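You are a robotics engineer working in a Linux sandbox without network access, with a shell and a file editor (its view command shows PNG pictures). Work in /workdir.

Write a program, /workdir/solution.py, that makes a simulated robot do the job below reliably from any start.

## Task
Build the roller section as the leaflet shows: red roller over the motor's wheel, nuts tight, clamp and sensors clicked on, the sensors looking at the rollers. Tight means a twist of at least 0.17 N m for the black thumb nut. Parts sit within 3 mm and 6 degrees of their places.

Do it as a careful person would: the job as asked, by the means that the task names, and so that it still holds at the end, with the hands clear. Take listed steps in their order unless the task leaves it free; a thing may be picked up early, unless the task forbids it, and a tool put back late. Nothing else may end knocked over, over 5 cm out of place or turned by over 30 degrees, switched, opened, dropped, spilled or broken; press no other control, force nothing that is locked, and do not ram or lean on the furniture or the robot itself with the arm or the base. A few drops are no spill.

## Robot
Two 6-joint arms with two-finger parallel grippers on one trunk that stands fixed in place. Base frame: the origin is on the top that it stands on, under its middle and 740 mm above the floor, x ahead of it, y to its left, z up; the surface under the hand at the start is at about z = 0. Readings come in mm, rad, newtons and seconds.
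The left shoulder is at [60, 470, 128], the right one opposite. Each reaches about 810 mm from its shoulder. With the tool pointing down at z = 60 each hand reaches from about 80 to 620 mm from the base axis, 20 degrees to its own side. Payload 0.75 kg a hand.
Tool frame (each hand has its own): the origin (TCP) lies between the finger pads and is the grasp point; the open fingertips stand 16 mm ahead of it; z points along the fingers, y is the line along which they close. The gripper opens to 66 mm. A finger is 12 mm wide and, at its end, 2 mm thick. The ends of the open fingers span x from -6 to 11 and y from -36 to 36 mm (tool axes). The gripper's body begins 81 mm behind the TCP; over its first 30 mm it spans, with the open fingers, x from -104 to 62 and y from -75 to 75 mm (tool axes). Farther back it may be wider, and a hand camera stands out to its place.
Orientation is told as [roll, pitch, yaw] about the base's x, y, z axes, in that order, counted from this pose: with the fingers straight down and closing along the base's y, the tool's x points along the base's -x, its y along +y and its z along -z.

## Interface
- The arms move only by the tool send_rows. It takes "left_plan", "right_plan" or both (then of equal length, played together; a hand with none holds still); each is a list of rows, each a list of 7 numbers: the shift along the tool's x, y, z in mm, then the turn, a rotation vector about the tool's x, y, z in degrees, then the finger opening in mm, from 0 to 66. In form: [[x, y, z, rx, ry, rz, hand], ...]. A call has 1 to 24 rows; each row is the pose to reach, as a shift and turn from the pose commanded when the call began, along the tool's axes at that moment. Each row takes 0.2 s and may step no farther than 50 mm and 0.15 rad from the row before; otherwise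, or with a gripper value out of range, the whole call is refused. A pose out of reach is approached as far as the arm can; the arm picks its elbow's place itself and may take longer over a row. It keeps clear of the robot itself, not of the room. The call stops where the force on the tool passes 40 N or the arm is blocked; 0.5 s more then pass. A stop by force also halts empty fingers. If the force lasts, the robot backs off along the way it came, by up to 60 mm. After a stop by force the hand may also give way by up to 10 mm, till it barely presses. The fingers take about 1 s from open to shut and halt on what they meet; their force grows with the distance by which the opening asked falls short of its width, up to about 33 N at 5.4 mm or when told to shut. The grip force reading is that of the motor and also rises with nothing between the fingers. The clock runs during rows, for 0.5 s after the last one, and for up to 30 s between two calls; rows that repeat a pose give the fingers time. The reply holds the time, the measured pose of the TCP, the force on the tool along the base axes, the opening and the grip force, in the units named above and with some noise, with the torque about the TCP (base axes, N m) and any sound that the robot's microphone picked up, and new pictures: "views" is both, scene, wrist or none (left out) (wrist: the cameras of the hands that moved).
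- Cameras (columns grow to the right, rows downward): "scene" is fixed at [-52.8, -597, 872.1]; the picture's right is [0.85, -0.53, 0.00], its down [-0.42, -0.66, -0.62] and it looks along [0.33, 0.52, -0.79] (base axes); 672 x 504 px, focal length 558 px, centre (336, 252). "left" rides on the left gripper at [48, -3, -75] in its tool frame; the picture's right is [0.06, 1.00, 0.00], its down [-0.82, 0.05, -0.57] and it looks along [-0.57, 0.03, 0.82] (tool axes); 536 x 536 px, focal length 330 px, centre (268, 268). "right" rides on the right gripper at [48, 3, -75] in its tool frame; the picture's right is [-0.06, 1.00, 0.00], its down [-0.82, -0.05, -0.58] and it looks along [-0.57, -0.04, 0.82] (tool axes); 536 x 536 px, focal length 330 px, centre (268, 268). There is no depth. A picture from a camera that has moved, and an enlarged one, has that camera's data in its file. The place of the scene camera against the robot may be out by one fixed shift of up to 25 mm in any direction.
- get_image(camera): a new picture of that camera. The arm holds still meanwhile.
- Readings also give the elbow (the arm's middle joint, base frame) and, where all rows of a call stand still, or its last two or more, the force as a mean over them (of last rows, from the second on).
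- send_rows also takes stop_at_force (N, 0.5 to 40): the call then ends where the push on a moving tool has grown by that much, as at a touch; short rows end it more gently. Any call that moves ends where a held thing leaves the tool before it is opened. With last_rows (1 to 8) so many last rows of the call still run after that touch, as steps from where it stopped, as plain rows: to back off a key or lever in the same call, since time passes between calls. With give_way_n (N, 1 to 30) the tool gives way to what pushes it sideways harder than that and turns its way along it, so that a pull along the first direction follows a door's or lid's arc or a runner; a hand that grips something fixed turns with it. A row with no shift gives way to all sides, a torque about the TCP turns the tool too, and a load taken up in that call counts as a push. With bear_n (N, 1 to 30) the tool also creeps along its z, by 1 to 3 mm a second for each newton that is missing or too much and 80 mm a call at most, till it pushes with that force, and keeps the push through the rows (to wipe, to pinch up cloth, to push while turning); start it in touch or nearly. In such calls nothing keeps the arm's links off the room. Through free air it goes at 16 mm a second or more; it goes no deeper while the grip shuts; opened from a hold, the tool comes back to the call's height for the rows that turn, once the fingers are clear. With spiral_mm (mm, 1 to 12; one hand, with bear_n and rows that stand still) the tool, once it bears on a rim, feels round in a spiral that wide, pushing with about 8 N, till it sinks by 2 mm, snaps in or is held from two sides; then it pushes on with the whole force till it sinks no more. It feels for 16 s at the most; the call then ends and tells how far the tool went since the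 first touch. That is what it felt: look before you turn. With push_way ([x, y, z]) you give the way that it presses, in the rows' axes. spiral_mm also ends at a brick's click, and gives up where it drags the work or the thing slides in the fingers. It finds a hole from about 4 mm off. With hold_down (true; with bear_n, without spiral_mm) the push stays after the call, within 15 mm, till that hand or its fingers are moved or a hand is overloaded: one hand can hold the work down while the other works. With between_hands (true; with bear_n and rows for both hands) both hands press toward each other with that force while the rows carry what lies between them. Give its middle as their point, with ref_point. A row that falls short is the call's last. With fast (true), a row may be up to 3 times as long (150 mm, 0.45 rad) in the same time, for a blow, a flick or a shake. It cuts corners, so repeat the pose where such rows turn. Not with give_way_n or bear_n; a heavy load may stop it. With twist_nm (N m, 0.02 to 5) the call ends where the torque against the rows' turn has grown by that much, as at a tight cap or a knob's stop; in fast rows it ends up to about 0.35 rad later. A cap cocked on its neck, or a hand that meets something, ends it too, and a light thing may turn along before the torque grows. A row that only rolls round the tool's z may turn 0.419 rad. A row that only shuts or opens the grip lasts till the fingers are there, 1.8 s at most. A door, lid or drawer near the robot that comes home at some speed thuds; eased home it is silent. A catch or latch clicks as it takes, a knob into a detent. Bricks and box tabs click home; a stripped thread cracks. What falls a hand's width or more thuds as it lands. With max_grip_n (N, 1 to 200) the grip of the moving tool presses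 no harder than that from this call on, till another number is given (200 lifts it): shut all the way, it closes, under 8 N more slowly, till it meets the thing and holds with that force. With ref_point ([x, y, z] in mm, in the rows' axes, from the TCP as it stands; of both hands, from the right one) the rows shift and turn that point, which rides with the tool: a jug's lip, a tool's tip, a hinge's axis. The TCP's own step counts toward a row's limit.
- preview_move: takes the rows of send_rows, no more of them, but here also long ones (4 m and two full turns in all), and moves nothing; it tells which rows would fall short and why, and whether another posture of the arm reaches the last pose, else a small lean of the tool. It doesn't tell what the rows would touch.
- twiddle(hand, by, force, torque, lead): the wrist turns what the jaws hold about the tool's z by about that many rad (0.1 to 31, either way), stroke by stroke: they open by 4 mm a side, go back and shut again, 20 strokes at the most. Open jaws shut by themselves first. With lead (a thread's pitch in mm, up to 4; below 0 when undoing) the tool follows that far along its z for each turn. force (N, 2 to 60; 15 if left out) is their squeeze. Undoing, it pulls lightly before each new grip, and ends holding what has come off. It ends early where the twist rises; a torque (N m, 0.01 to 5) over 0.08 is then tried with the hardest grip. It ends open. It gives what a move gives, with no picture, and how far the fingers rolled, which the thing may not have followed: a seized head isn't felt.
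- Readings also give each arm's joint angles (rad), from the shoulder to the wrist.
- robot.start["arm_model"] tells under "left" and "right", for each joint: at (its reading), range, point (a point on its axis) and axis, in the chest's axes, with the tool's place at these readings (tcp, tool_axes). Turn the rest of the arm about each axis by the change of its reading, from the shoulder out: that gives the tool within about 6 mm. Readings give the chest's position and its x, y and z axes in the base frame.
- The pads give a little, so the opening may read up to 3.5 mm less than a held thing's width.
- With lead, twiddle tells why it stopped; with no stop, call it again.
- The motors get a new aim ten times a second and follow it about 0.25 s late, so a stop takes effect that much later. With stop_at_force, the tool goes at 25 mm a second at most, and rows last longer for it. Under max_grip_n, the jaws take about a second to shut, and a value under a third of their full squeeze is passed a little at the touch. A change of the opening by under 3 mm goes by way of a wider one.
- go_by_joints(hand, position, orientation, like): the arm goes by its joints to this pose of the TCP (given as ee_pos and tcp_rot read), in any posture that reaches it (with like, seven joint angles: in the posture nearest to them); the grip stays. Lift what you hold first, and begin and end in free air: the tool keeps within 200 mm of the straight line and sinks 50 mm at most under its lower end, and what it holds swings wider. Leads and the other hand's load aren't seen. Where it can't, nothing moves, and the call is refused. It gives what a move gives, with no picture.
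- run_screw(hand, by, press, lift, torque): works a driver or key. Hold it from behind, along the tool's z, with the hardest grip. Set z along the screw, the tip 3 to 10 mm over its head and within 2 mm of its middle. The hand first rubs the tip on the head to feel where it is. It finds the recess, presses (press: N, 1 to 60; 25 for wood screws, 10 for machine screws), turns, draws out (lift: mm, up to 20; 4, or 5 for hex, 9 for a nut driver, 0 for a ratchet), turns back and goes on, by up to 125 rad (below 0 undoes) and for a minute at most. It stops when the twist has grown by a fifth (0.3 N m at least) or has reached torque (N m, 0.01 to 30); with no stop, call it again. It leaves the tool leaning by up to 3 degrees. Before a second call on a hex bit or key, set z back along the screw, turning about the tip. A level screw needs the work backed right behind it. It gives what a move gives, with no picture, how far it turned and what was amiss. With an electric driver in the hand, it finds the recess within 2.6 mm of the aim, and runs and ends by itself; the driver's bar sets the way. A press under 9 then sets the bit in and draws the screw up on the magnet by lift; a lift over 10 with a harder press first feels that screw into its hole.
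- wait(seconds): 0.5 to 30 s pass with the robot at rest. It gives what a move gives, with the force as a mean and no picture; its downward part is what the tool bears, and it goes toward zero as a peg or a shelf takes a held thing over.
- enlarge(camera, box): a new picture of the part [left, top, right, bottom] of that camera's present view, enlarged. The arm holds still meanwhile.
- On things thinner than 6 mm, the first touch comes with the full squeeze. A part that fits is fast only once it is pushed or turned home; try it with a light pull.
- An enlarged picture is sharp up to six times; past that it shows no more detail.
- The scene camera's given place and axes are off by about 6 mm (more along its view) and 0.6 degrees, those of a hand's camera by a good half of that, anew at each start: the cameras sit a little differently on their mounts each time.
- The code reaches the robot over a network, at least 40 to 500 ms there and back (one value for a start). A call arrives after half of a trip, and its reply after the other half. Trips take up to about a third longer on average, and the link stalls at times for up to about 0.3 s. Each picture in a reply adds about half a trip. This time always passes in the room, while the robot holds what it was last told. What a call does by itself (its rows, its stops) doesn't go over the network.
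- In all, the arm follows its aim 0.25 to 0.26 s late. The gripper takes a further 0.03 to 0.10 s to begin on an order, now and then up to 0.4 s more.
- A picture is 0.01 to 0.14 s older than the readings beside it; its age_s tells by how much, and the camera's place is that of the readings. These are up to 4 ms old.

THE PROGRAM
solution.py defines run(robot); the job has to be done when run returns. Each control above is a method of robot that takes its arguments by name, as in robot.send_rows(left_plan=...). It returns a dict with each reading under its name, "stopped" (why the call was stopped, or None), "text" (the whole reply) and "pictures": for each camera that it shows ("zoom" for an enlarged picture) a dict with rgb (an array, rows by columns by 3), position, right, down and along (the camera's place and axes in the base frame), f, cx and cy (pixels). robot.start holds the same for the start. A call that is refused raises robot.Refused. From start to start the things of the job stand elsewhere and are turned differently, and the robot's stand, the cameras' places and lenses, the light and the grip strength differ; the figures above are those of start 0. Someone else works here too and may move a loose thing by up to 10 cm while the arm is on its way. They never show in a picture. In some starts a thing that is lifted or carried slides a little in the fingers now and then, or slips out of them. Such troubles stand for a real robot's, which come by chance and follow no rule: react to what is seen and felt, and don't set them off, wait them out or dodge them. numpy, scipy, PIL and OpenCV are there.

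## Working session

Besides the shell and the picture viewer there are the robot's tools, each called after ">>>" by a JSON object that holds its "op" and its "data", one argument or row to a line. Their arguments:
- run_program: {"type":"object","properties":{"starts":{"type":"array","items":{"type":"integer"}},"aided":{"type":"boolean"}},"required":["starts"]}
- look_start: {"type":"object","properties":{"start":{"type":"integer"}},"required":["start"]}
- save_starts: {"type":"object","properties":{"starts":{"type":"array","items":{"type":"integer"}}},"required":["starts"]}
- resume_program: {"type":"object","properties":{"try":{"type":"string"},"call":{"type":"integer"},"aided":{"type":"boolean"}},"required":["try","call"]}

Start 0 reads:
t: 0.0
left_ee_pos: [341.9, 85.3, 213.4]
left_tcp_rot: [0.014, 0.009, -0.005]
left_ft_force: [0.2, 0.1, 0.6]
left_wrist_torque: [-0.04, -0.04, -0.02]
left_width: 65.9
left_finger_force: 0.0
left_joint angles: [0.939, 0.445, 0.0, 0.991, 0.0, 1.723, 0.932]
left_elbow: [167.6, 321.9, 373.3]
right_ee_pos: [323.2, -140.6, 213.8]
right_tcp_rot: [-0.012, 0.011, 0.005]
right_ft_force: [1.0, -0.2, -0.4]
right_wrist_torque: [0.01, 0.0, 0.0]
right_width: 66.0
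right_finger_force: 0.0
right_joint angles: [0.897, 0.225, 0.0, 1.325, 0.0, 1.609, 0.892]
right_elbow: [138.4, -370.7, 407.9]
chest position: [0.0, 0.2, 127.9]
chest axes: [[1.0, 0.0, 0.0], [0.0, 1.0, 0.0], [0.0, 0.0, 1.0]]
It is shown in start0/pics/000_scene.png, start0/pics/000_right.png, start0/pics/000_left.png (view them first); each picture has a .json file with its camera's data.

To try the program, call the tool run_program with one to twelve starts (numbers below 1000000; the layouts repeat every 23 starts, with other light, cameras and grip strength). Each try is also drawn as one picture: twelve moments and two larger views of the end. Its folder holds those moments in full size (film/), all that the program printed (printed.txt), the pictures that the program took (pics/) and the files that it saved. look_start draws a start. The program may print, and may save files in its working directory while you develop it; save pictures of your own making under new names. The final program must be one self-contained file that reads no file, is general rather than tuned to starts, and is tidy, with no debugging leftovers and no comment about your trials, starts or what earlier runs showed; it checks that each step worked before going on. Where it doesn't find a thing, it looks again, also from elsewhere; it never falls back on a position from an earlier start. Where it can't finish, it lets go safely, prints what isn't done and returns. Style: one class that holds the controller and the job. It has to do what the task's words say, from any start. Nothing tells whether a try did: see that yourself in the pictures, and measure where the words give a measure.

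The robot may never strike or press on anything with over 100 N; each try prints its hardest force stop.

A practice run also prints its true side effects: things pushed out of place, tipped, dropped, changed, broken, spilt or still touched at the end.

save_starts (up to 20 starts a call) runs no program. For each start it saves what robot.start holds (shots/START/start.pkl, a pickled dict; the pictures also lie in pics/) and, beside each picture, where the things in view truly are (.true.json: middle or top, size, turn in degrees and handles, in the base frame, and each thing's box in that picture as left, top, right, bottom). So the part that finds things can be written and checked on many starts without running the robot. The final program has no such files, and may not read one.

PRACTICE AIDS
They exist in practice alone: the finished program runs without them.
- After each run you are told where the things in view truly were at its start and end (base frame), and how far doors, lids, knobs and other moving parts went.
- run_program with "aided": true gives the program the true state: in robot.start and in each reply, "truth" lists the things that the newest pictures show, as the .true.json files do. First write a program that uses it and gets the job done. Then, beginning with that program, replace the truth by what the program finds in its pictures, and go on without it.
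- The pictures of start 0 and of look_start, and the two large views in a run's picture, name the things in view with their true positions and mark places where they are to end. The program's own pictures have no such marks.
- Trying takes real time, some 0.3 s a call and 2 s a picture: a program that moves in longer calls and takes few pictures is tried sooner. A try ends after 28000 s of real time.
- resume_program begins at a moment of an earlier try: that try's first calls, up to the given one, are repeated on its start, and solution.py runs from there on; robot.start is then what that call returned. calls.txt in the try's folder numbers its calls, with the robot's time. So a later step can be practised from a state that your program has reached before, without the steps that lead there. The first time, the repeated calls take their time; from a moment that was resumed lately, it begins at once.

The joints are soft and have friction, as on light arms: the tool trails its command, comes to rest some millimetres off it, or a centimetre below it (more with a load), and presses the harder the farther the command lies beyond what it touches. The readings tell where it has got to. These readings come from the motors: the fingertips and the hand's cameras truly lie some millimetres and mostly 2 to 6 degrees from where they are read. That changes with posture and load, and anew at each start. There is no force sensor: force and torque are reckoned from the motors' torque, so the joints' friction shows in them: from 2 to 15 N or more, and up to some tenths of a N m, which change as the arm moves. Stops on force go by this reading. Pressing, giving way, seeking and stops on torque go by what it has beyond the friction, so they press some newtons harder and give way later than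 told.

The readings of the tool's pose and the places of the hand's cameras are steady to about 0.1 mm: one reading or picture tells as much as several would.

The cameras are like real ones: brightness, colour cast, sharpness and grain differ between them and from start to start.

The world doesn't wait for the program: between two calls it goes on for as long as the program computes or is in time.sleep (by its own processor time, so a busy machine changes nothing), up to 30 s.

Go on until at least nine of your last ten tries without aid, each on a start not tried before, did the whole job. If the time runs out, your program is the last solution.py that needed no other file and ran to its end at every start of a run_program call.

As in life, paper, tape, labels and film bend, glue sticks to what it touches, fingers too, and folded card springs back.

```bash
cd /workdir; ls -laR . | head -50; cat start0/pics/*.json; nproc; free -g; python3 -V
```

```text
.:
total 16
drwxr-xr-x  4 agent agent 4096 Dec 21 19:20 .
drwxr-xr-x 22 root  root  4096 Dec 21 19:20 ..
drwxr-xr-x  2 agent agent 4096 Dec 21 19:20 pics
drwxr-xr-x  3 agent agent 4096 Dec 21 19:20 start0

./pics:
total 8
drwxr-xr-x 2 agent agent 4096 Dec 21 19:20 .
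drwxr-xr-x 4 agent agent 4096 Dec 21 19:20 ..

./start0:
total 12
drwxr-xr-x 3 agent agent 4096 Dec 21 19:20 .
drwxr-xr-x 4 agent agent 4096 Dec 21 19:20 ..
drwxr-xr-x 2 agent agent 4096 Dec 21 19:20 pics

./start0/pics:
total 1164
drwxr-xr-x 2 agent agent   4096 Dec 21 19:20 .
drwxr-xr-x 3 agent agent   4096 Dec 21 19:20 ..
-rw-r--r-- 1 agent agent    192 Jan  1  1970 000_left.json
-rw-r--r-- 1 agent agent 339629 Jan  1  1970 000_left.png
-rw-r--r-- 1 agent agent    198 Jan  1  1970 000_right.json
-rw-r--r-- 1 agent agent 327024 Jan  1  1970 000_right.png
-rw-r--r-- 1 agent agent    195 Jan  1  1970 000_scene.json
-rw-r--r-- 1 agent agent 500750 Jan  1  1970 000_scene.png
{"position": [294.7, 82.4, 288.8], "right": [-0.0542, 0.9984, 0.0141], "down": [0.822, 0.0366, 0.5684], "along": [0.567, 0.0424, -0.8226], "f": 330.4, "cx": 268.0, "cy": 268.0, "age_s": 0.038}{"position": [276.3, -137.5, 288.9], "right": [0.0557, 0.9984, -0.0141], "down": [0.8224, -0.0379, 0.5677], "along": [0.5662, -0.0432, -0.8231], "f": 330.4, "cx": 268.0, "cy": 268.0, "age_s": 0.045}{"position": [-52.8, -597.0, 872.1], "right": [0.8454, -0.5341, 0.0], "down": [-0.4195, -0.664, -0.6189], "along": [0.3306, 0.5232, -0.7855], "f": 558.4, "cx": 336.0, "cy": 252.0, "age_s": 0.063}2
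               total        used        free      shared  buff/cache   available
Mem:               3           0           3           0           0           3
Swap:              0           0           0
Python 3.13.15
```

View /workdir/start0/pics/000_scene.png

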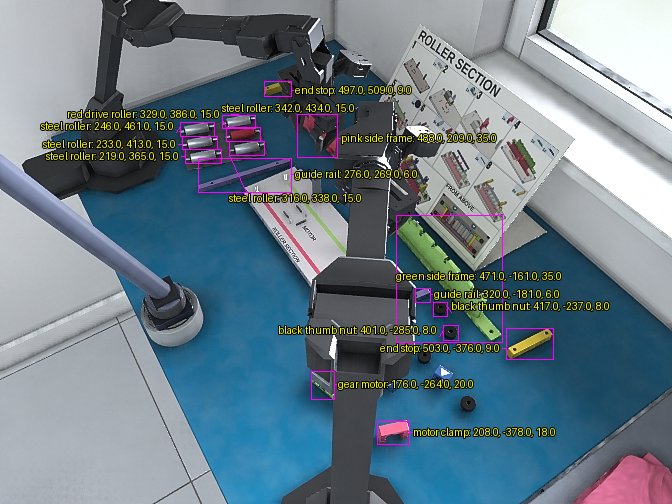

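View /workdir/start0/pics/000_right.png

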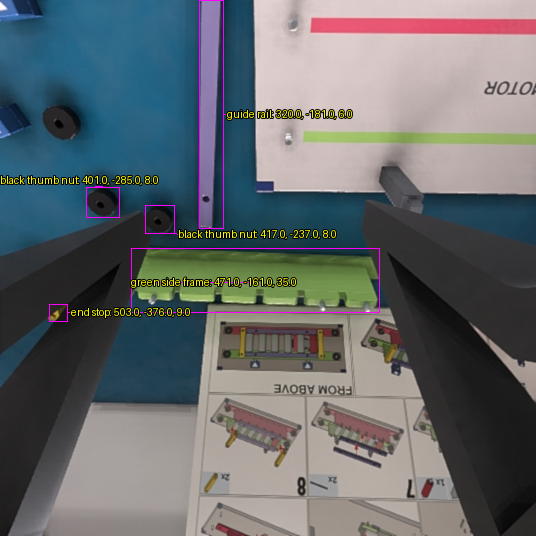

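View /workdir/start0/pics/000_left.png

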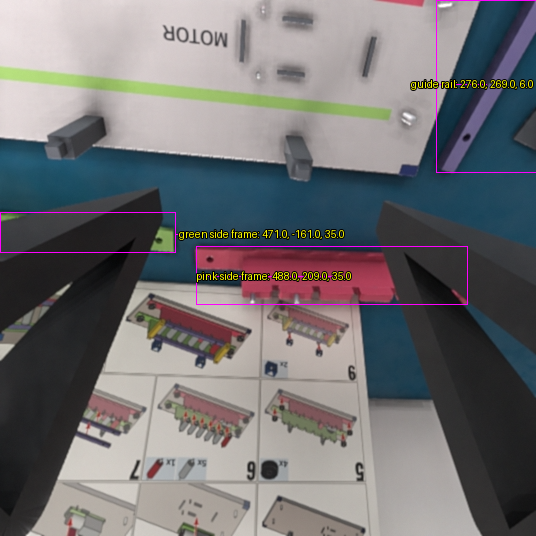

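>>> {"op": "save_starts", "data": {
  "starts": [0,1,2,3,4,5,6,7,8,9,10,11]
}}

```text
shots/0: start.pkl, pics/000_scene.true.json, pics/000_right.true.json, pics/000_left.true.json
shots/1: start.pkl, pics/000_scene.true.json, pics/000_right.true.json, pics/000_left.true.json
shots/2: start.pkl, pics/000_scene.true.json, pics/000_right.true.json, pics/000_left.true.json
shots/3: start.pkl, pics/000_scene.true.json, pics/000_right.true.json, pics/000_left.true.json
shots/4: start.pkl, pics/000_scene.true.json, pics/000_right.true.json, pics/000_left.true.json
shots/5: start.pkl, pics/000_scene.true.json, pics/000_right.true.json, pics/000_left.true.json
shots/6: start.pkl, pics/000_scene.true.json, pics/000_right.true.json, pics/000_left.true.json
shots/7: start.pkl, pics/000_scene.true.json, pics/000_right.true.json, pics/000_left.true.json
shots/8: start.pkl, pics/000_scene.true.json, pics/000_right.true.json, pics/000_left.true.json
shots/9: start.pkl, pics/000_scene.true.json, pics/000_right.true.json, pics/000_left.true.json
shots/10: start.pkl, pics/000_scene.true.json, pics/000_right.true.json, pics/000_left.true.json
shots/11: start.pkl, pics/000_scene.true.json, pics/000_right.true.json, pics/000_left.true.json
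```

>>> {"op": "look_start", "data": {
  "start": 1
}}

```text
t: 0.0
left_ee_pos: [369.5, 193.4, 214.1]
left_tcp_rot: [0.012, 0.011, -0.003]
left_ft_force: [0.0, 0.3, -0.5]
left_wrist_torque: [-0.02, 0.05, 0.02]
left_width: 65.9
left_finger_force: 0.0
left_joint angles: [0.73, 0.202, 0.0, 1.356, 0.0, 1.6, 0.726]
left_elbow: [147.2, 389.6, 410.8]
right_ee_pos: [336.9, -104.4, 213.7]
right_tcp_rot: [-0.012, 0.009, 0.004]
right_ft_force: [1.6, 0.3, -0.8]
right_wrist_torque: [0.02, -0.02, -0.01]
right_width: 66.2
right_finger_force: 0.1
right_joint angles: [0.923, 0.365, 0.0, 1.117, 0.0, 1.674, 0.92]
right_elbow: [156.4, -340.1, 386.7]
chest position: [-0.0, -0.0, 127.9]
chest axes: [[1.0, 0.0004, 0.0], [-0.0004, 1.0, 0.0], [0.0, 0.0, 1.0]]
pictures: runs/002_start1/pics/000_scene.png, runs/002_start1/pics/000_right.png, runs/002_start1/pics/000_left.png
```

```bash
cd /workdir; ls -R shots/0 runs; cat shots/0/pics/000_scene.true.json; echo; cat shots/0/pics/000_right.true.json; echo; cat shots/0/pics/000_left.true.json; python3 -c "
import pickle
d=pickle.load(open('shots/0/start.pkl','rb'))
for k,v in d.items():
    if k=='pictures':
        for c,p in v.items(): print(c,{a:(b if a!='rgb' else b.shape) for a,b in p.items()})
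    else: print(k,':',v)
"
```

```text
runs:
002_start1

runs/002_start1:
pics

runs/002_start1/pics:
000_left.json
000_left.png
000_right.json
000_right.png
000_scene.json
000_scene.png

shots/0:
pics
start.pkl

shots/0/pics:
000_left.json
000_left.png
000_left.true.json
000_right.json
000_right.png
000_right.true.json
000_scene.json
000_scene.png
000_scene.true.json
{"time_s": 0.0, "things": [{"name": "gear motor", "centre": [176.0, -264.0, 20.0], "size": [84.0, 34.0, 40.0], "yaw": -73.0, "tilt": 0, "foot_top_z": [0.0, 40.0], "box": [311, 371, 334, 399]}, {"name": "pink side frame", "centre": [488.0, 209.0, 35.0], "size": [348.0, 24.0, 69.0], "yaw": -88.0, "tilt": 0, "foot_top_z": [0.0, 69.0], "box": [297, 114, 337, 157]}, {"name": "green side frame", "centre": [471.0, -161.0, 35.0], "size": [348.0, 24.0, 69.0], "yaw": -92.0, "tilt": 0, "foot_top_z": [0.0, 69.0], "box": [396, 215, 502, 342]}, {"name": "red drive roller", "centre": [329.0, 386.0, 15.0], "size": [22.0, 80.0, 22.0], "yaw": -105.0, "tilt": 0, "foot_top_z": [4.0, 26.0], "box": [226, 127, 260, 141]}, {"name": "steel roller", "centre": [246.0, 461.0, 15.0], "size": [22.0, 80.0, 22.0], "yaw": -105.0, "tilt": 0, "foot_top_z": [4.0, 26.0], "box": [180, 122, 214, 136]}, {"name": "steel roller", "centre": [233.0, 413.0, 15.0], "size": [22.0, 80.0, 22.0], "yaw": -105.0, "tilt": 0, "foot_top_z": [4.0, 26.0], "box": [182, 136, 217, 149]}, {"name": "steel roller", "centre": [219.0, 365.0, 15.0], "size": [22.0, 80.0, 22.0], "yaw": -105.0, "tilt": 0, "foot_top_z": [4.0, 26.0], "box": [185, 149, 221, 163]}, {"name": "steel roller", "centre": [342.0, 434.0, 15.0], "size": [22.0, 80.0, 22.0], "yaw": -105.0, "tilt": 0, "foot_top_z": [4.0, 26.0], "box": [222, 115, 255, 128]}, {"name": "steel roller", "centre": [316.0, 338.0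, 15.0], "size": [22.0, 80.0, 22.0], "yaw": -105.0, "tilt": 0, "foot_top_z": [4.0, 26.0], "box": [229, 141, 264, 155]}, {"name": "guide rail", "centre": [276.0, 269.0, 6.0], "size": [210.0, 12.0, 12.0], "yaw": -8.0, "tilt": 0, "foot_top_z": [0.0, 12.0], "box": [198, 158, 291, 192]}, {"name": "end stop", "centre": [497.0, 509.0, 9.0], "size": [14.0, 86.0, 18.0], "yaw": -93.0, "tilt": 0, "foot_top_z": [0.0, 18.0], "box": [264, 81, 291, 96]}, {"name": "guide rail", "centre": [320.0, -181.0, 6.0], "size": [210.0, 12.0, 12.0], "yaw": -7.0, "tilt": 0, "foot_top_z": [0.0, 12.0], "box": [415, 288, 430, 302]}, {"name": "end stop", "centre": [503.0, -376.0, 9.0], "size": [14.0, 86.0, 18.0], "yaw": -95.0, "tilt": 0, "foot_top_z": [0.0, 18.0], "box": [506, 328, 553, 359]}, {"name": "motor clamp", "centre": [208.0, -378.0, 18.0], "size": [16.0, 44.0, 36.0], "yaw": -110.0, "tilt": 0, "foot_top_z": [0.0, 36.0], "box": [377, 421, 409, 444]}, {"name": "black thumb nut", "centre": [417.0, -237.0, 8.0], "size": [25.0, 25.0, 15.0], "yaw": 81.0, "tilt": 0, "foot_top_z": [0.0, 15.0], "box": [433, 302, 447, 316]}, {"name": "black thumb nut", "centre": [401.0, -285.0, 8.0], "size": [25.0, 25.0, 15.0], "yaw": 60.0, "tilt": 0, "foot_top_z": [0.0, 15.0], "box": [443, 325, 458, 340]}]}
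{"time_s": 0.0, "things": [{"name": "gear motor", "centre": [176.0, -264.0, 20.0], "size": [84.0, 34.0, 40.0], "yaw": -73.0, "tilt": 0, "foot_top_z": [0.0, 40.0]}, {"name": "pink side frame", "centre": [488.0, 209.0, 35.0], "size": [348.0, 24.0, 69.0], "yaw": -88.0, "tilt": 0, "foot_top_z": [0.0, 69.0]}, {"name": "green side frame", "centre": [471.0, -161.0, 35.0], "size": [348.0, 24.0, 69.0], "yaw": -92.0, "tilt": 0, "foot_top_z": [0.0, 69.0], "box": [131, 248, 379, 312]}, {"name": "red drive roller", "centre": [329.0, 386.0, 15.0], "size": [22.0, 80.0, 22.0], "yaw": -105.0, "tilt": 0, "foot_top_z": [4.0, 26.0]}, {"name": "steel roller", "centre": [246.0, 461.0, 15.0], "size": [22.0, 80.0, 22.0], "yaw": -105.0, "tilt": 0, "foot_top_z": [4.0, 26.0]}, {"name": "steel roller", "centre": [233.0, 413.0, 15.0], "size": [22.0, 80.0, 22.0], "yaw": -105.0, "tilt": 0, "foot_top_z": [4.0, 26.0]}, {"name": "steel roller", "centre": [219.0, 365.0, 15.0], "size": [22.0, 80.0, 22.0], "yaw": -105.0, "tilt": 0, "foot_top_z": [4.0, 26.0]}, {"name": "steel roller", "centre": [342.0, 434.0, 15.0], "size": [22.0, 80.0, 22.0], "yaw": -105.0, "tilt": 0, "foot_top_z": [4.0, 26.0]}, {"name": "steel roller", "centre": [316.0, 338.0, 15.0], "size": [22.0, 80.0, 22.0], "yaw": -105.0, "tilt": 0, "foot_top_z": [4.0, 26.0]}, {"name": "guide rail", "centre": [276.0, 269.0, 6.0], "size": [210.0, 12.0, 12.0], "yaw": -8.0, "tilt": 0, "foot_top_z": [0.0, 12.0]}, {"name": "end stop", "centre": [497.0, 509.0, 9.0], "size": [14.0, 86.0, 18.0], "yaw": -93.0, "tilt": 0, "foot_top_z": [0.0, 18.0]}, {"name": "guide rail", "centre": [320.0, -181.0, 6.0], "size": [210.0, 12.0, 12.0], "yaw": -7.0, "tilt": 0, "foot_top_z": [0.0, 12.0], "box": [199, 0, 223, 228]}, {"name": "end stop", "centre": [503.0, -376.0, 9.0],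 "size": [14.0, 86.0, 18.0], "yaw": -95.0, "tilt": 0, "foot_top_z": [0.0, 18.0], "box": [49, 304, 67, 321]}, {"name": "motor clamp", "centre": [208.0, -378.0, 18.0], "size": [16.0, 44.0, 36.0], "yaw": -110.0, "tilt": 0, "foot_top_z": [0.0, 36.0]}, {"name": "black thumb nut", "centre": [417.0, -237.0, 8.0], "size": [25.0, 25.0, 15.0], "yaw": 81.0, "tilt": 0, "foot_top_z": [0.0, 15.0], "box": [145, 205, 174, 233]}, {"name": "black thumb nut", "centre": [401.0, -285.0, 8.0], "size": [25.0, 25.0, 15.0], "yaw": 60.0, "tilt": 0, "foot_top_z": [0.0, 15.0], "box": [86, 187, 119, 217]}]}
{"time_s": 0.0, "things": [{"name": "gear motor", "centre": [176.0, -264.0, 20.0], "size": [84.0, 34.0, 40.0], "yaw": -73.0, "tilt": 0, "foot_top_z": [0.0, 40.0]}, {"name": "pink side frame", "centre": [488.0, 209.0, 35.0], "size": [348.0, 24.0, 69.0], "yaw": -88.0, "tilt": 0, "foot_top_z": [0.0, 69.0], "box": [196, 246, 467, 304]}, {"name": "green side frame", "centre": [471.0, -161.0, 35.0], "size": [348.0, 24.0, 69.0], "yaw": -92.0, "tilt": 0, "foot_top_z": [0.0, 69.0], "box": [0, 212, 175, 252]}, {"name": "red drive roller", "centre": [329.0, 386.0, 15.0], "size": [22.0, 80.0, 22.0], "yaw": -105.0, "tilt": 0, "foot_top_z": [4.0, 26.0]}, {"name": "steel roller", "centre": [246.0, 461.0, 15.0], "size": [22.0, 80.0, 22.0], "yaw": -105.0, "tilt": 0, "foot_top_z": [4.0, 26.0]}, {"name": "steel roller", "centre": [233.0, 413.0, 15.0], "size": [22.0, 80.0, 22.0], "yaw": -105.0, "tilt": 0, "foot_top_z": [4.0, 26.0]}, {"name": "steel roller", "centre": [219.0, 365.0, 15.0], "size": [22.0, 80.0, 22.0], "yaw": -105.0, "tilt": 0, "foot_top_z": [4.0, 26.0]}, {"name": "steel roller", "centre": [342.0, 434.0, 15.0], "size": [22.0, 80.0, 22.0], "yaw": -105.0, "tilt": 0, "foot_top_z": [4.0, 26.0]}, {"name": "steel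 roller", "centre": [316.0, 338.0, 15.0], "size": [22.0, 80.0, 22.0], "yaw": -105.0, "tilt": 0, "foot_top_z": [4.0, 26.0]}, {"name": "guide rail", "centre": [276.0, 269.0, 6.0], "size": [210.0, 12.0, 12.0], "yaw": -8.0, "tilt": 0, "foot_top_z": [0.0, 12.0], "box": [436, 0, 536, 172]}, {"name": "end stop", "centre": [497.0, 509.0, 9.0], "size": [14.0, 86.0, 18.0], "yaw": -93.0, "tilt": 0, "foot_top_z": [0.0, 18.0]}, {"name": "guide rail", "centre": [320.0, -181.0, 6.0], "size": [210.0, 12.0, 12.0], "yaw": -7.0, "tilt": 0, "foot_top_z": [0.0, 12.0]}, {"name": "end stop", "centre": [503.0, -376.0, 9.0], "size": [14.0, 86.0, 18.0], "yaw": -95.0, "tilt": 0, "foot_top_z": [0.0, 18.0]}, {"name": "motor clamp", "centre": [208.0, -378.0, 18.0], "size": [16.0, 44.0, 36.0], "yaw": -110.0, "tilt": 0, "foot_top_z": [0.0, 36.0]}, {"name": "black thumb nut", "centre": [417.0, -237.0, 8.0], "size": [25.0, 25.0, 15.0], "yaw": 81.0, "tilt": 0, "foot_top_z": [0.0, 15.0]}, {"name": "black thumb nut", "centre": [401.0, -285.0, 8.0], "size": [25.0, 25.0, 15.0], "yaw": 60.0, "tilt": 0, "foot_top_z": [0.0, 15.0]}]}stopped : None
text : t: 0.0
left_ee_pos: [341.9, 85.3, 213.4]
left_tcp_rot: [0.014, 0.009, -0.005]
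left_ft_force: [0.2, 0.1, 0.6]
left_wrist_torque: [-0.04, -0.04, -0.02]
left_width: 65.9
left_finger_force: 0.0
left_joint angles: [0.939, 0.445, 0.0, 0.991, 0.0, 1.723, 0.932]
left_elbow: [167.6, 321.9, 373.3]
right_ee_pos: [323.2, -140.6, 213.8]
right_tcp_rot: [-0.012, 0.011, 0.005]
right_ft_force: [1.0, -0.2, -0.4]
right_wrist_torque: [0.01, 0.0, 0.0]
right_width: 66.0
right_finger_force: 0.0
right_joint angles: [0.897, 0.225, 0.0, 1.325, 0.0, 1.609, 0.892]
right_elbow: [138.4, -370.7, 407.9]
chest position: [0.0, 0.2, 127.9]
chest axes: [[1.0, 0.0, 0.0], [0.0, 1.0, 0.0], [0.0, 0.0, 1.0]]
t : 0.0
left_ee_pos : [341.9, 85.3, 213.4]
left_tcp_rot : [0.014, 0.009, -0.005]
left_ft_force : [0.2, 0.1, 0.6]
left_wrist_torque : [-0.04, -0.04, -0.02]
left_width : 65.9
left_finger_force : 0.0
left_joint angles : [0.939, 0.445, 0.0, 0.991, 0.0, 1.723, 0.932]
left_elbow : [167.6, 321.9, 373.3]
right_ee_pos : [323.2, -140.6, 213.8]
right_tcp_rot : [-0.012, 0.011, 0.005]
right_ft_force : [1.0, -0.2, -0.4]
right_wrist_torque : [0.01, 0.0, 0.0]
right_width : 66.0
right_finger_force : 0.0
right_joint angles : [0.897, 0.225, 0.0, 1.325, 0.0, 1.609, 0.892]
right_elbow : [138.4, -370.7, 407.9]
chest position : [0.0, 0.2, 127.9]
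chest axes : [[1.0, 0.0, 0.0], [0.0, 1.0, 0.0], [0.0, 0.0, 1.0]]
scene {'position': array([ -52.8, -597. ,  872.1]), 'right': array([ 0.8454, -0.5341,  0.    ]), 'down': array([-0.4195, -0.664 , -0.6189]), 'along': array([ 0.3306,  0.5232, -0.7855]), 'f': 558.4, 'cx': 336.0, 'cy': 252.0, 'age_s': 0.063, 'rgb': (504, 672, 3)}
right {'position': array([ 276.3, -137.5,  288.9]), 'right': array([ 0.0557,  0.9984, -0.0141]), 'down': array([ 0.8224, -0.0379,  0.5677]), 'along': array([ 0.5662, -0.0432, -0.8231]), 'f': 330.4, 'cx': 268.0, 'cy': 268.0, 'age_s': 0.045, 'rgb': (536, 536, 3)}
left {'position': array([294.7,  82.4, 288.8]), 'right': array([-0.0542,  0.9984,  0.0141]), 'down': array([0.822 , 0.0366, 0.5684]), 'along': array([ 0.567 ,  0.0424, -0.8226]), 'f': 330.4, 'cx': 268.0, 'cy': 268.0, 'age_s': 0.038, 'rgb': (536, 536, 3)}
arm_model : {'left': {'at': [0.93846, 0.44593, 0.0, 0.991, -0.00035, 1.72212, 0.9327], 'range': [[-3.05433, 3.05433], [-1.81514, 1.22173], [0.0, 0.0], [0.03491, 3.10669], [-3.05433, 3.05433], [-1.8326, 2.19911], [-3.05433, 3.05433]], 'point': [[60.0, 470.0, -48.0], [60.0, 470.0, 0.0], [60.0, 470.0, 0.0], [168.2, 322.3, 245.0], [285.4, 162.4, 271.7], [344.0, 82.5, 285.1], [342.9, 84.0, 180.3]], 'axis': [[0.0, 0.0, -1.0], [0.8066, 0.591, 0.0], [0.0, 0.0, 0.0], [0.8066, 0.591, 0.0], [-0.5858, 0.7994, -0.1334], [0.8066, 0.5911, 0.0003], [0.0101, -0.0142, 0.9998]], 'slides': [False, False, False, False, False, False, False], 'tcp': [342.0, 85.3, 85.3], 'tool_axes': [[-0.9999, 0.0049, 0.0094], [0.005, 0.9999, 0.0142], [-0.0093, 0.0142, -0.9999]]}, 'right': {'at': [0.89658, 0.22462, 0.0, 1.3254, 0.00017, 1.6085, 0.89117], 'range': [[-3.05433, 3.05433], [-1.81514, 1.22173], [0.0, 0.0], [0.03491, 3.10669], [-3.05433, 3.05433], [-1.8326, 2.19911], [-3.05433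, 3.05433]], 'point': [[60.0, -470.0, -48.0], [60.0, -470.0, 0.0], [60.0, -470.0, 0.0], [137.9, -372.4, 279.2], [262.8, -216.2, 283.4], [325.2, -138.1, 285.4], [324.1, -139.5, 180.7]], 'axis': [[0.0, 0.0, 1.0], [-0.7812, 0.6242, 0.0], [0.0, 0.0, 0.0], [-0.7812, 0.6242, 0.0], [0.6241, 0.7811, 0.0207], [-0.7812, 0.6242, 0.0002], [-0.0107, -0.0131, -0.9999]], 'slides': [False, False, False, False, False, False, False], 'tcp': [323.1, -140.7, 85.7], 'tool_axes': [[-0.9999, -0.0047, 0.01], [-0.0048, 0.9999, -0.0131], [-0.0099, -0.0131, -0.9999]]}}
```

View /workdir/runs/002_start1/pics/000_scene.png

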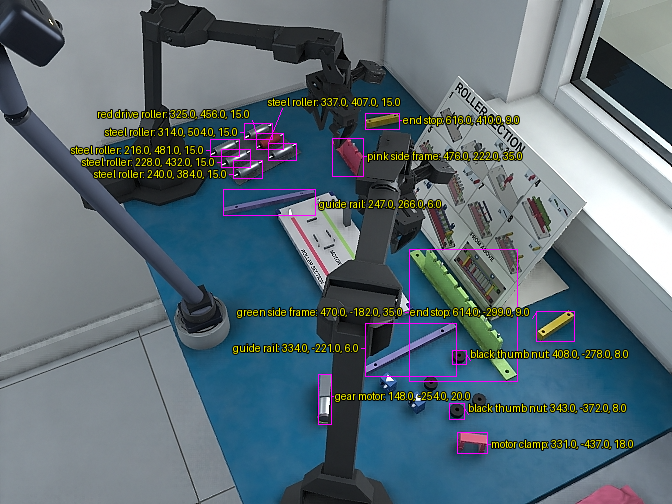

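>>> {"op": "save_starts", "data": {
  "starts": [12,13,14,15,16,17,18,19,20,21,22]
}}

```text
shots/12: start.pkl, pics/000_scene.true.json, pics/000_right.true.json, pics/000_left.true.json
shots/13: start.pkl, pics/000_scene.true.json, pics/000_right.true.json, pics/000_left.true.json
shots/14: start.pkl, pics/000_scene.true.json, pics/000_right.true.json, pics/000_left.true.json
shots/15: start.pkl, pics/000_scene.true.json, pics/000_right.true.json, pics/000_left.true.json
shots/16: start.pkl, pics/000_scene.true.json, pics/000_right.true.json, pics/000_left.true.json
shots/17: start.pkl, pics/000_scene.true.json, pics/000_right.true.json, pics/000_left.true.json
shots/18: start.pkl, pics/000_scene.true.json, pics/000_right.true.json, pics/000_left.true.json
shots/19: start.pkl, pics/000_scene.true.json, pics/000_right.true.json, pics/000_left.true.json
shots/20: start.pkl, pics/000_scene.true.json, pics/000_right.true.json, pics/000_left.true.json
shots/21: start.pkl, pics/000_scene.true.json, pics/000_right.true.json, pics/000_left.true.json
shots/22: start.pkl, pics/000_scene.true.json, pics/000_right.true.json, pics/000_left.true.json
```

```bash
cd /workdir; python3 -c "
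import json,collections,pickle
D=collections.defaultdict(list)
for s in range(23):
    try: t=json.load(open(f'shots/{s}/pics/000_scene.true.json'))
    except Exception as e: print(s,e); continue
    for th in t['things']:
        D[th['name']].append((s,th['centre'],th['yaw'],th['size']))
for k,v in D.items():
    print(k,v[0][3])
    print('   ',' '.join(f'{s}:({c[0]:.0f},{c[1]:.0f},{y:.0f})' for s,c,y,_ in v))
"
```

```text
gear motor [84.0, 34.0, 40.0]
    0:(176,-264,-73) 1:(148,-254,-118) 2:(128,-186,-103) 3:(153,-186,-72) 4:(152,-233,-73) 5:(137,-203,-86) 6:(175,-300,-103) 7:(210,-302,-95) 8:(136,-273,-64) 9:(165,-247,-88) 10:(141,-222,-103) 11:(239,-284,-74) 12:(127,-278,-58) 13:(119,-185,-76) 14:(187,-276,-115) 15:(196,-279,-107) 16:(216,-314,-127) 17:(165,-238,-92) 18:(262,-271,-76) 19:(197,-272,-70) 20:(215,-279,-62) 21:(167,-208,-84) 22:(214,-345,-123)
pink side frame [348.0, 24.0, 69.0]
    0:(488,209,-88) 1:(476,222,-91) 2:(489,214,-91) 3:(472,263,-92) 4:(484,265,-93) 5:(473,214,-87) 6:(474,238,-91) 7:(473,236,-92) 8:(469,187,-91) 9:(487,230,-88) 10:(478,228,-87) 11:(480,260,-86) 12:(472,212,-90) 13:(474,227,-92) 14:(474,254,-90) 15:(477,249,-94) 16:(480,221,-90) 17:(473,187,-90) 18:(469,235,-91) 19:(474,254,-87) 20:(479,245,-92) 21:(480,235,-90) 22:(477,181,-90)
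green side frame [348.0, 24.0, 69.0]
    0:(471,-161,-92) 1:(470,-182,-89) 2:(481,-171,-94) 3:(474,-126,-93) 4:(483,-147,-93) 5:(476,-171,-92) 6:(467,-139,-90) 7:(472,-143,-88) 8:(473,-206,-88) 9:(468,-161,-91) 10:(473,-152,-91) 11:(482,-117,-91) 12:(480,-155,-90) 13:(467,-188,-90) 14:(470,-124,-92) 15:(476,-146,-92) 16:(480,-155,-90) 17:(467,-228,-91) 18:(479,-144,-92) 19:(483,-119,-91) 20:(490,-121,-93) 21:(476,-146,-91) 22:(478,-186,-92)
red drive roller [22.0, 80.0, 22.0]
    0:(329,386,-105) 1:(325,456,-76) 2:(350,447,-77) 3:(355,437,-62) 4:(348,426,-84) 5:(337,407,-78) 6:(337,399,-114) 7:(369,386,-112) 8:(279,349,-113) 9:(321,433,-100) 11:(323,427,-79) 12:(288,387,-100) 13:(345,445,-100) 14:(310,385,-94) 15:(341,436,-74) 16:(300,426,-86) 17:(291,377,-66) 18:(326,465,-54) 19:(322,436,-76) 20:(321,397,-80) 21:(306,383,-102) 22:(284,360,-79)
steel roller [22.0, 80.0, 22.0]
    0:(246,461,-105) 0:(233,413,-105) 0:(219,365,-105) 0:(342,434,-105) 0:(316,338,-105) 1:(216,481,-76) 1:(228,432,-76) 1:(240,384,-76) 1:(314,504,-76) 1:(337,407,-76) 2:(242,473,-77) 2:(253,424,-77) 2:(264,375,-77) 2:(339,496,-77) 2:(362,398,-77) 3:(243,435,-62) 3:(266,391,-62) 3:(290,346,-62) 3:(332,481,-62) 3:(378,393,-62) 4:(243,465,-84) 4:(248,415,-84) 4:(254,366,-84) 4:(342,476,-84) 4:(353,377,-84) 5:(229,435,-78) 5:(240,386,-78) 5:(250,337,-78) 5:(327,456,-78) 5:(348,358,-78) 6:(266,485,-114) 6:(246,440,-114) 6:(225,394,-114) 6:(357,445,-114) 6:(317,353,-114) 7:(295,470,-112) 7:(276,424,-112) 7:(257,377,-112) 7:(388,432,-112) 7:(350,339,-112) 8:(206,434,-113) 8:(187,388,-113) 8:(167,341,-113) 8:(298,395,-113) 8:(260,303,-113) 9:(230,499,-100) 9:(222,450,-100) 9:(214,400,-100) 9:(329,482,-100) 9:(312,384,-100) 10:(198,438,-77) 10:(209,389,-77) 10:(221,340,-77) 10:(296,460,-77) 10:(318,363,-77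) 11:(216,458,-79) 11:(225,408,-79) 11:(234,359,-79) 11:(314,476,-79) 11:(332,378,-79) 12:(198,453,-100) 12:(189,404,-100) 12:(181,355,-100) 12:(297,436,-100) 12:(279,337,-100) 13:(255,512,-100) 13:(246,463,-100) 13:(354,495,-100) 13:(336,396,-100) 14:(214,443,-94) 14:(211,393,-94) 14:(207,343,-94) 14:(314,435,-94) 14:(306,335,-94) 15:(231,457,-74) 15:(245,409,-74) 15:(259,361,-74) 15:(328,485,-74) 15:(355,388,-74) 16:(197,470,-86) 16:(200,420,-86) 16:(204,370,-86) 16:(297,476,-86) 16:(303,377,-86) 17:(179,382,-66) 17:(199,336,-66) 17:(220,291,-66) 17:(270,423,-66) 17:(311,332,-66) 18:(215,445,-54) 18:(245,405,-54) 18:(275,365,-54) 18:(296,505,-54) 18:(355,424,-54) 19:(213,460,-76) 19:(225,411,-76) 19:(238,363,-76) 19:(309,485,-76) 19:(334,388,-76) 20:(214,430,-80) 20:(222,381,-80) 20:(231,331,-80) 20:(312,447,-80) 20:(329,348,-80) 21:(219,453,-102) 21:(208,404,-102) 21:(198,355,-102) 21:(296,335,-102) 22:(177,389,-79) 22:(186,340,-79) 22:(196,291,-79) 22:(275,409,-79) 22:(294,311,-79)
guide rail [210.0, 12.0, 12.0]
    0:(276,269,-8) 0:(320,-181,-7) 1:(247,266,-9) 1:(334,-221,4) 2:(298,267,-2) 2:(309,-184,0) 3:(302,283,-1) 3:(321,-194,-1) 4:(301,267,8) 4:(304,-226,-3) 5:(330,266,4) 5:(303,-205,-12) 6:(302,263,1) 6:(308,-220,5) 7:(297,270,-6) 7:(235,-206,-2) 8:(298,238,4) 8:(315,-271,-4) 9:(272,292,-4) 9:(310,-188,2) 10:(316,274,-2) 10:(291,-210,-4) 11:(247,297,1) 11:(334,-200,-9) 12:(322,265,-9) 12:(297,-200,-15) 13:(269,278,-3) 13:(331,-194,11) 14:(329,258,6) 14:(299,-190,-2) 15:(267,262,-7) 15:(331,-197,-3) 16:(308,270,-12) 16:(305,-200,-8) 17:(276,216,3) 17:(333,-238,-3) 18:(326,281,-2) 18:(330,-196,2) 19:(264,287,4) 19:(282,-176,4) 20:(320,267,-3) 20:(282,-184,-9) 21:(342,265,-2) 21:(333,-177,4) 22:(314,225,-7) 22:(306,-248,5)
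end stop [14.0, 86.0, 18.0]
    0:(497,509,-93) 0:(503,-376,-95) 1:(616,410,-98) 1:(614,-299,-81) 2:(420,-426,-88) 3:(589,463,-74) 3:(521,-343,-118) 4:(480,520,-70) 4:(593,-294,-100) 5:(505,490,-56) 5:(466,-407,-93) 6:(577,377,-54) 6:(613,-352,-124) 7:(530,495,-127) 7:(460,-414,-50) 8:(536,401,-75) 8:(625,-335,-83) 9:(566,450,-97) 9:(558,-265,-69) 10:(520,507,-121) 10:(558,-275,-123) 11:(611,432,-118) 11:(540,-375,-74) 12:(561,475,-126) 12:(583,-294,-91) 13:(582,380,-111) 13:(495,-424,-54) 14:(462,523,-56) 14:(470,-435,-62) 15:(616,447,-91) 15:(614,-296,-82) 16:(595,438,-118) 16:(493,-396,-114) 17:(577,378,-122) 17:(558,-328,-121) 18:(621,444,-71) 18:(561,-346,-75) 19:(544,462,-77) 19:(495,-340,-92) 20:(574,357,-90) 20:(589,-383,-79) 21:(518,477,-69) 21:(486,-361,-80) 22:(606,333,-103) 22:(521,-427,-118)
motor clamp [16.0, 44.0, 36.0]
    0:(208,-378,-110) 1:(331,-437,-124) 4:(301,-420,-62) 6:(267,-412,-94) 7:(261,-424,-84) 8:(197,-447,-102) 9:(206,-433,-95) 10:(130,-357,-118) 11:(135,-303,-96) 12:(221,-313,-91) 13:(189,-391,-88) 14:(208,-411,-103) 15:(263,-268,-82) 16:(325,-413,-77) 17:(174,-387,-97) 18:(276,-388,-99) 19:(281,-394,-121) 20:(239,-435,-73) 21:(191,-286,-83) 22:(277,-434,-66)
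black thumb nut [25.0, 25.0, 15.0]
    0:(417,-237,81) 0:(401,-285,60) 1:(408,-278,118) 1:(343,-372,67) 2:(424,-223,67) 2:(315,-338,68) 2:(216,-267,113) 3:(392,-243,106) 3:(445,-342,80) 3:(423,-421,110) 4:(345,-175,92) 4:(301,-354,86) 5:(328,-312,77) 5:(389,-282,81) 5:(389,-333,103) 6:(422,-285,90) 6:(522,-263,83) 7:(418,-246,103) 7:(414,-327,79) 8:(317,-227,85) 8:(390,-345,76) 9:(375,-239,90) 9:(411,-318,113) 10:(365,-269,101) 10:(274,-333,128) 10:(380,-399,81) 11:(405,-281,96) 11:(458,-339,123) 12:(396,-273,103) 12:(364,-333,103) 13:(257,-263,77) 13:(409,-323,56) 13:(359,-346,62) 14:(391,-249,70) 14:(333,-354,123) 15:(379,-275,93) 15:(312,-370,120) 16:(425,-144,122) 16:(411,-304,70) 17:(336,-362,88) 17:(398,-376,111) 18:(421,-278,104) 18:(345,-360,67) 19:(409,-253,99) 19:(273,-221,67) 20:(431,-276,65) 20:(310,-380,86) 21:(420,-239,70) 21:(304,-313,64) 21:(394,-288,84) 22:(403,-321,98) 22:(429,-386,100)
end sensor [26.0, 24.0, 28.0]
    2:(265,-246,-93)
```

```bash
cd /workdir; mkdir -p dev; cat > solution.py <<'EOF'
import numpy as np, pickle, os, time, sys
from scipy.spatial.transform import Rotation as Rot
R0=np.diag([-1.,1,-1])
def pose(r,h):
    return np.array(r[h+'_ee_pos'],float), Rot.from_euler('xyz',r[h+'_tcp_rot']).as_matrix()@R0
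def run(robot):
    print(os.getcwd(), os.listdir('.'), sys.version)
    try: print(os.listdir('/workdir'))
    except Exception as e: print(e)
    print([a for a in dir(robot) if not a.startswith('__')])
    r=robot.start
    print(r.keys())
    print(r.get('truth'))
    def gj(h,p,o):
        try:
            r=robot.go_by_joints(hand=h,position=list(p),orientation=list(o))
            print(r['text']); print({k:v for k,v in r.items() if k not in('text','truth','pictures')})
        except robot.Refused as e:
            print('refused',e)
    gj('right',[150,-560,300],[0,0,0])
    gj('left',[150,560,300],[0,0,0])
    r=robot.get_image(camera='scene')
    print(r['text']); print(r.get('truth'))
    for box in ([370,10,600,280],[380,20,490,130],[460,80,570,190],[380,110,490,220],[440,170,550,280],[230,160,420,340],[170,100,280,200],[300,280,500,460]):
        r=robot.enlarge(camera='scene',box=box)
        print(r['text'],{k:(v if k!='rgb' else v.shape) for k,v in r['pictures']['zoom'].items()})
    gj('right',[400,0,220],[0,-0.4,0])
    r=robot.get_image(camera='right')
    for x in (100,200,300):
        for y in (100,200,300,400):
            r=robot.enlarge(camera='right',box=[x,y,x+134,y+134])
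    print(r['text'],{k:(v if k!='rgb' else v.shape) for k,v in r['pictures']['zoom'].items()})
EOF
```

```text
(no output)
```

>>> {"op": "run_program", "data": {
  "starts": [0],
  "aided": true
}}

```text
start 0: the program ran to its end; ended at 14 s after 25 calls; force stops 0; side effects: none; picture: runs/004_start0/film.png
truly, at the start (base frame, mm): gear motor middle [176.0, -264.0, 20.0], turned -73.0 degrees; pink side frame middle [488.0, 209.0, 35.0], turned -88.0 degrees; green side frame middle [471.0, -161.0, 35.0], turned -92.0 degrees; red drive roller middle [329.0, 386.0, 15.0], turned -105.0 degrees; steel roller middle [246.0, 461.0, 15.0], turned -105.0 degrees; steel roller middle [233.0, 413.0, 15.0], turned -105.0 degrees; steel roller middle [219.0, 365.0, 15.0], turned -105.0 degrees; steel roller middle [342.0, 434.0, 15.0], turned -105.0 degrees; steel roller middle [316.0, 338.0, 15.0], turned -105.0 degrees; guide rail middle [276.0, 269.0, 6.0], turned -8.0 degrees; end stop middle [497.0, 509.0, 9.0], turned -93.0 degrees; guide rail middle [320.0, -181.0, 6.0], turned -7.0 degrees; end stop middle [503.0, -376.0, 9.0], turned -95.0 degrees; motor clamp middle [208.0, -378.0, 18.0], turned -110.0 degrees; black thumb nut middle [417.0, -237.0, 8.0], turned 81.0 degrees; black thumb nut middle [401.0, -285.0, 8.0], turned 60.0 degrees
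truly, at the end (base frame, mm): gear motor middle [176.0, -264.0, 20.0], turned -73.0 degrees; pink side frame middle [488.0, 209.0, 35.0], turned -88.0 degrees; green side frame middle [471.0, -161.0, 35.0], turned -92.0 degrees; red drive roller middle [329.0, 386.0, 15.0], turned -105.0 degrees; steel roller middle [246.0, 461.0, 15.0], turned -105.0 degrees; steel roller middle [233.0, 413.0, 15.0], turned -105.0 degrees; steel roller middle [219.0, 365.0, 15.0], turned -105.0 degrees; steel roller middle [342.0, 434.0, 15.0], turned -105.0 degrees; steel roller middle [316.0, 338.0, 15.0], turned -105.0 degrees; guide rail middle [276.0, 269.0, 6.0], turned -8.0 degrees; end stop middle [497.0, 509.0, 9.0], turned -93.0 degrees; guide rail middle [320.0, -181.0, 6.0], turned -7.0 degrees; end stop middle [503.0, -376.0, 9.0], turned -95.0 degrees; motor clamp middle [208.0, -378.0, 18.0], turned -110.0 degrees; black thumb nut middle [417.0, -237.0, 8.0], turned 81.0 degrees; black thumb nut middle [401.0, -285.0, 8.0], turned 60.0 degrees
4195, -0.664 , -0.6189]), 'along': array([ 0.3306,  0.5232, -0.7855]), 'f': 1563.5, 'cx': 366.8, 'cy': 257.6, 'age_s': 0.063, 'rgb': (504, 672, 3)}
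5.04 times; it has an f, cx and cy of its own {'position': array([ -52.8, -597. ,  872.1]), 'right': array([ 0.8454, -0.5341,  0.    ]), 'down': array([-0.4195, -0.664 , -0.6189]), 'along': array([ 0.3306,  0.5232, -0.7855]), 'f': 2814.2, 'cx': 895.4, 'cy': 766.1, 'age_s': 0.112, 'rgb': (504, 672, 3)}
2.80 times; it has an f, cx and cy of its own {'position': array([ -52.8, -597. ,  872.1]), 'right': array([ 0.8454, -0.5341,  0.    ]), 'down': array([-0.4195, -0.664 , -0.6189]), 'along': array([ 0.3306,  0.5232, -0.7855]), 'f': 1563.5, 'cx': 156.8, 'cy': -78.4, 'age_s': 0.115, 'rgb': (504, 672, 3)}
t: 11.1
left_ee_pos: [151.3, 560.3, 298.7]
left_tcp_rot: [-0.006, 0.004, -0.002]
left_ft_force: [3.2, 2.4, 3.8]
left_wrist_torque: [0.02, -0.15, -0.01]
left_width: 65.9
left_finger_force: 0.0
left_joint angles: [-0.782, -0.714, 0.0, 1.927, 0.0, 1.934, -0.784]
left_elbow: [-48.5, 362.6, 394.7]
right_ee_pos: [398.9, 1.0, 211.3]
right_tcp_rot: [-0.016, -0.388, 0.017]
right_ft_force: [-7.1, -13.1, -4.7]
right_wrist_torque: [0.3, -0.06, 0.2]
right_width: 66.0
right_finger_force: 0.0
right_joint angles: [1.063, 0.841, 0.0, 0.346, -0.347, 1.758, 0.949]
right_elbow: [186.8, -240.0, 281.5]
chest position: [0.0, 0.2, 127.9]
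chest axes: [[1.0, 0.0, 0.0], [0.0, 1.0, 0.0], [0.0, 0.0, 1.0]]
{'stopped': None, 't': 11.1, 'left_ee_pos': [151.3, 560.3, 298.7], 'left_tcp_rot': [-0.006, 0.004, -0.002], 'left_ft_force': [3.2, 2.4, 3.8], 'left_wrist_torque': [0.02, -0.15, -0.01], 'left_width': 65.9, 'left_finger_force': 0.0, 'left_joint angles': [-0.782, -0.714, 0.0, 1.927, 0.0, 1.934, -0.784], 'left_elbow': [-48.5, 362.6, 394.7], 'right_ee_pos': [398.9, 1.0, 211.3], 'right_tcp_rot': [-0.016, -0.388, 0.017], 'right_ft_force': [-7.1, -13.1, -4.7], 'right_wrist_torque': [0.3, -0.06, 0.2], 'right_width': 66.0, 'right_finger_force': 0.0, 'right_joint angles': [1.063, 0.841, 0.0, 0.346, -0.347, 1.758, 0.949], 'right_elbow': [186.8, -240.0, 281.5], 'chest position': [0.0, 0.2, 127.9], 'chest axes': [[1.0, 0.0, 0.0], [0.0, 1.0, 0.0], [0.0, 0.0, 1.0]]}
4.00 times; it has an f, cx and cy of its own {'position': array([326.8,   3.6, 261.2]), 'right': array([0.047 , 0.9989, 0.0065]), 'down': array([ 0.5384, -0.0307,  0.8421]), 'along': array([ 0.8414, -0.0361, -0.5393]), 'f': 1321.5, 'cx': -128.0, 'cy': -528.0, 'age_s': 0.038, 'rgb': (536, 536, 3)}
```

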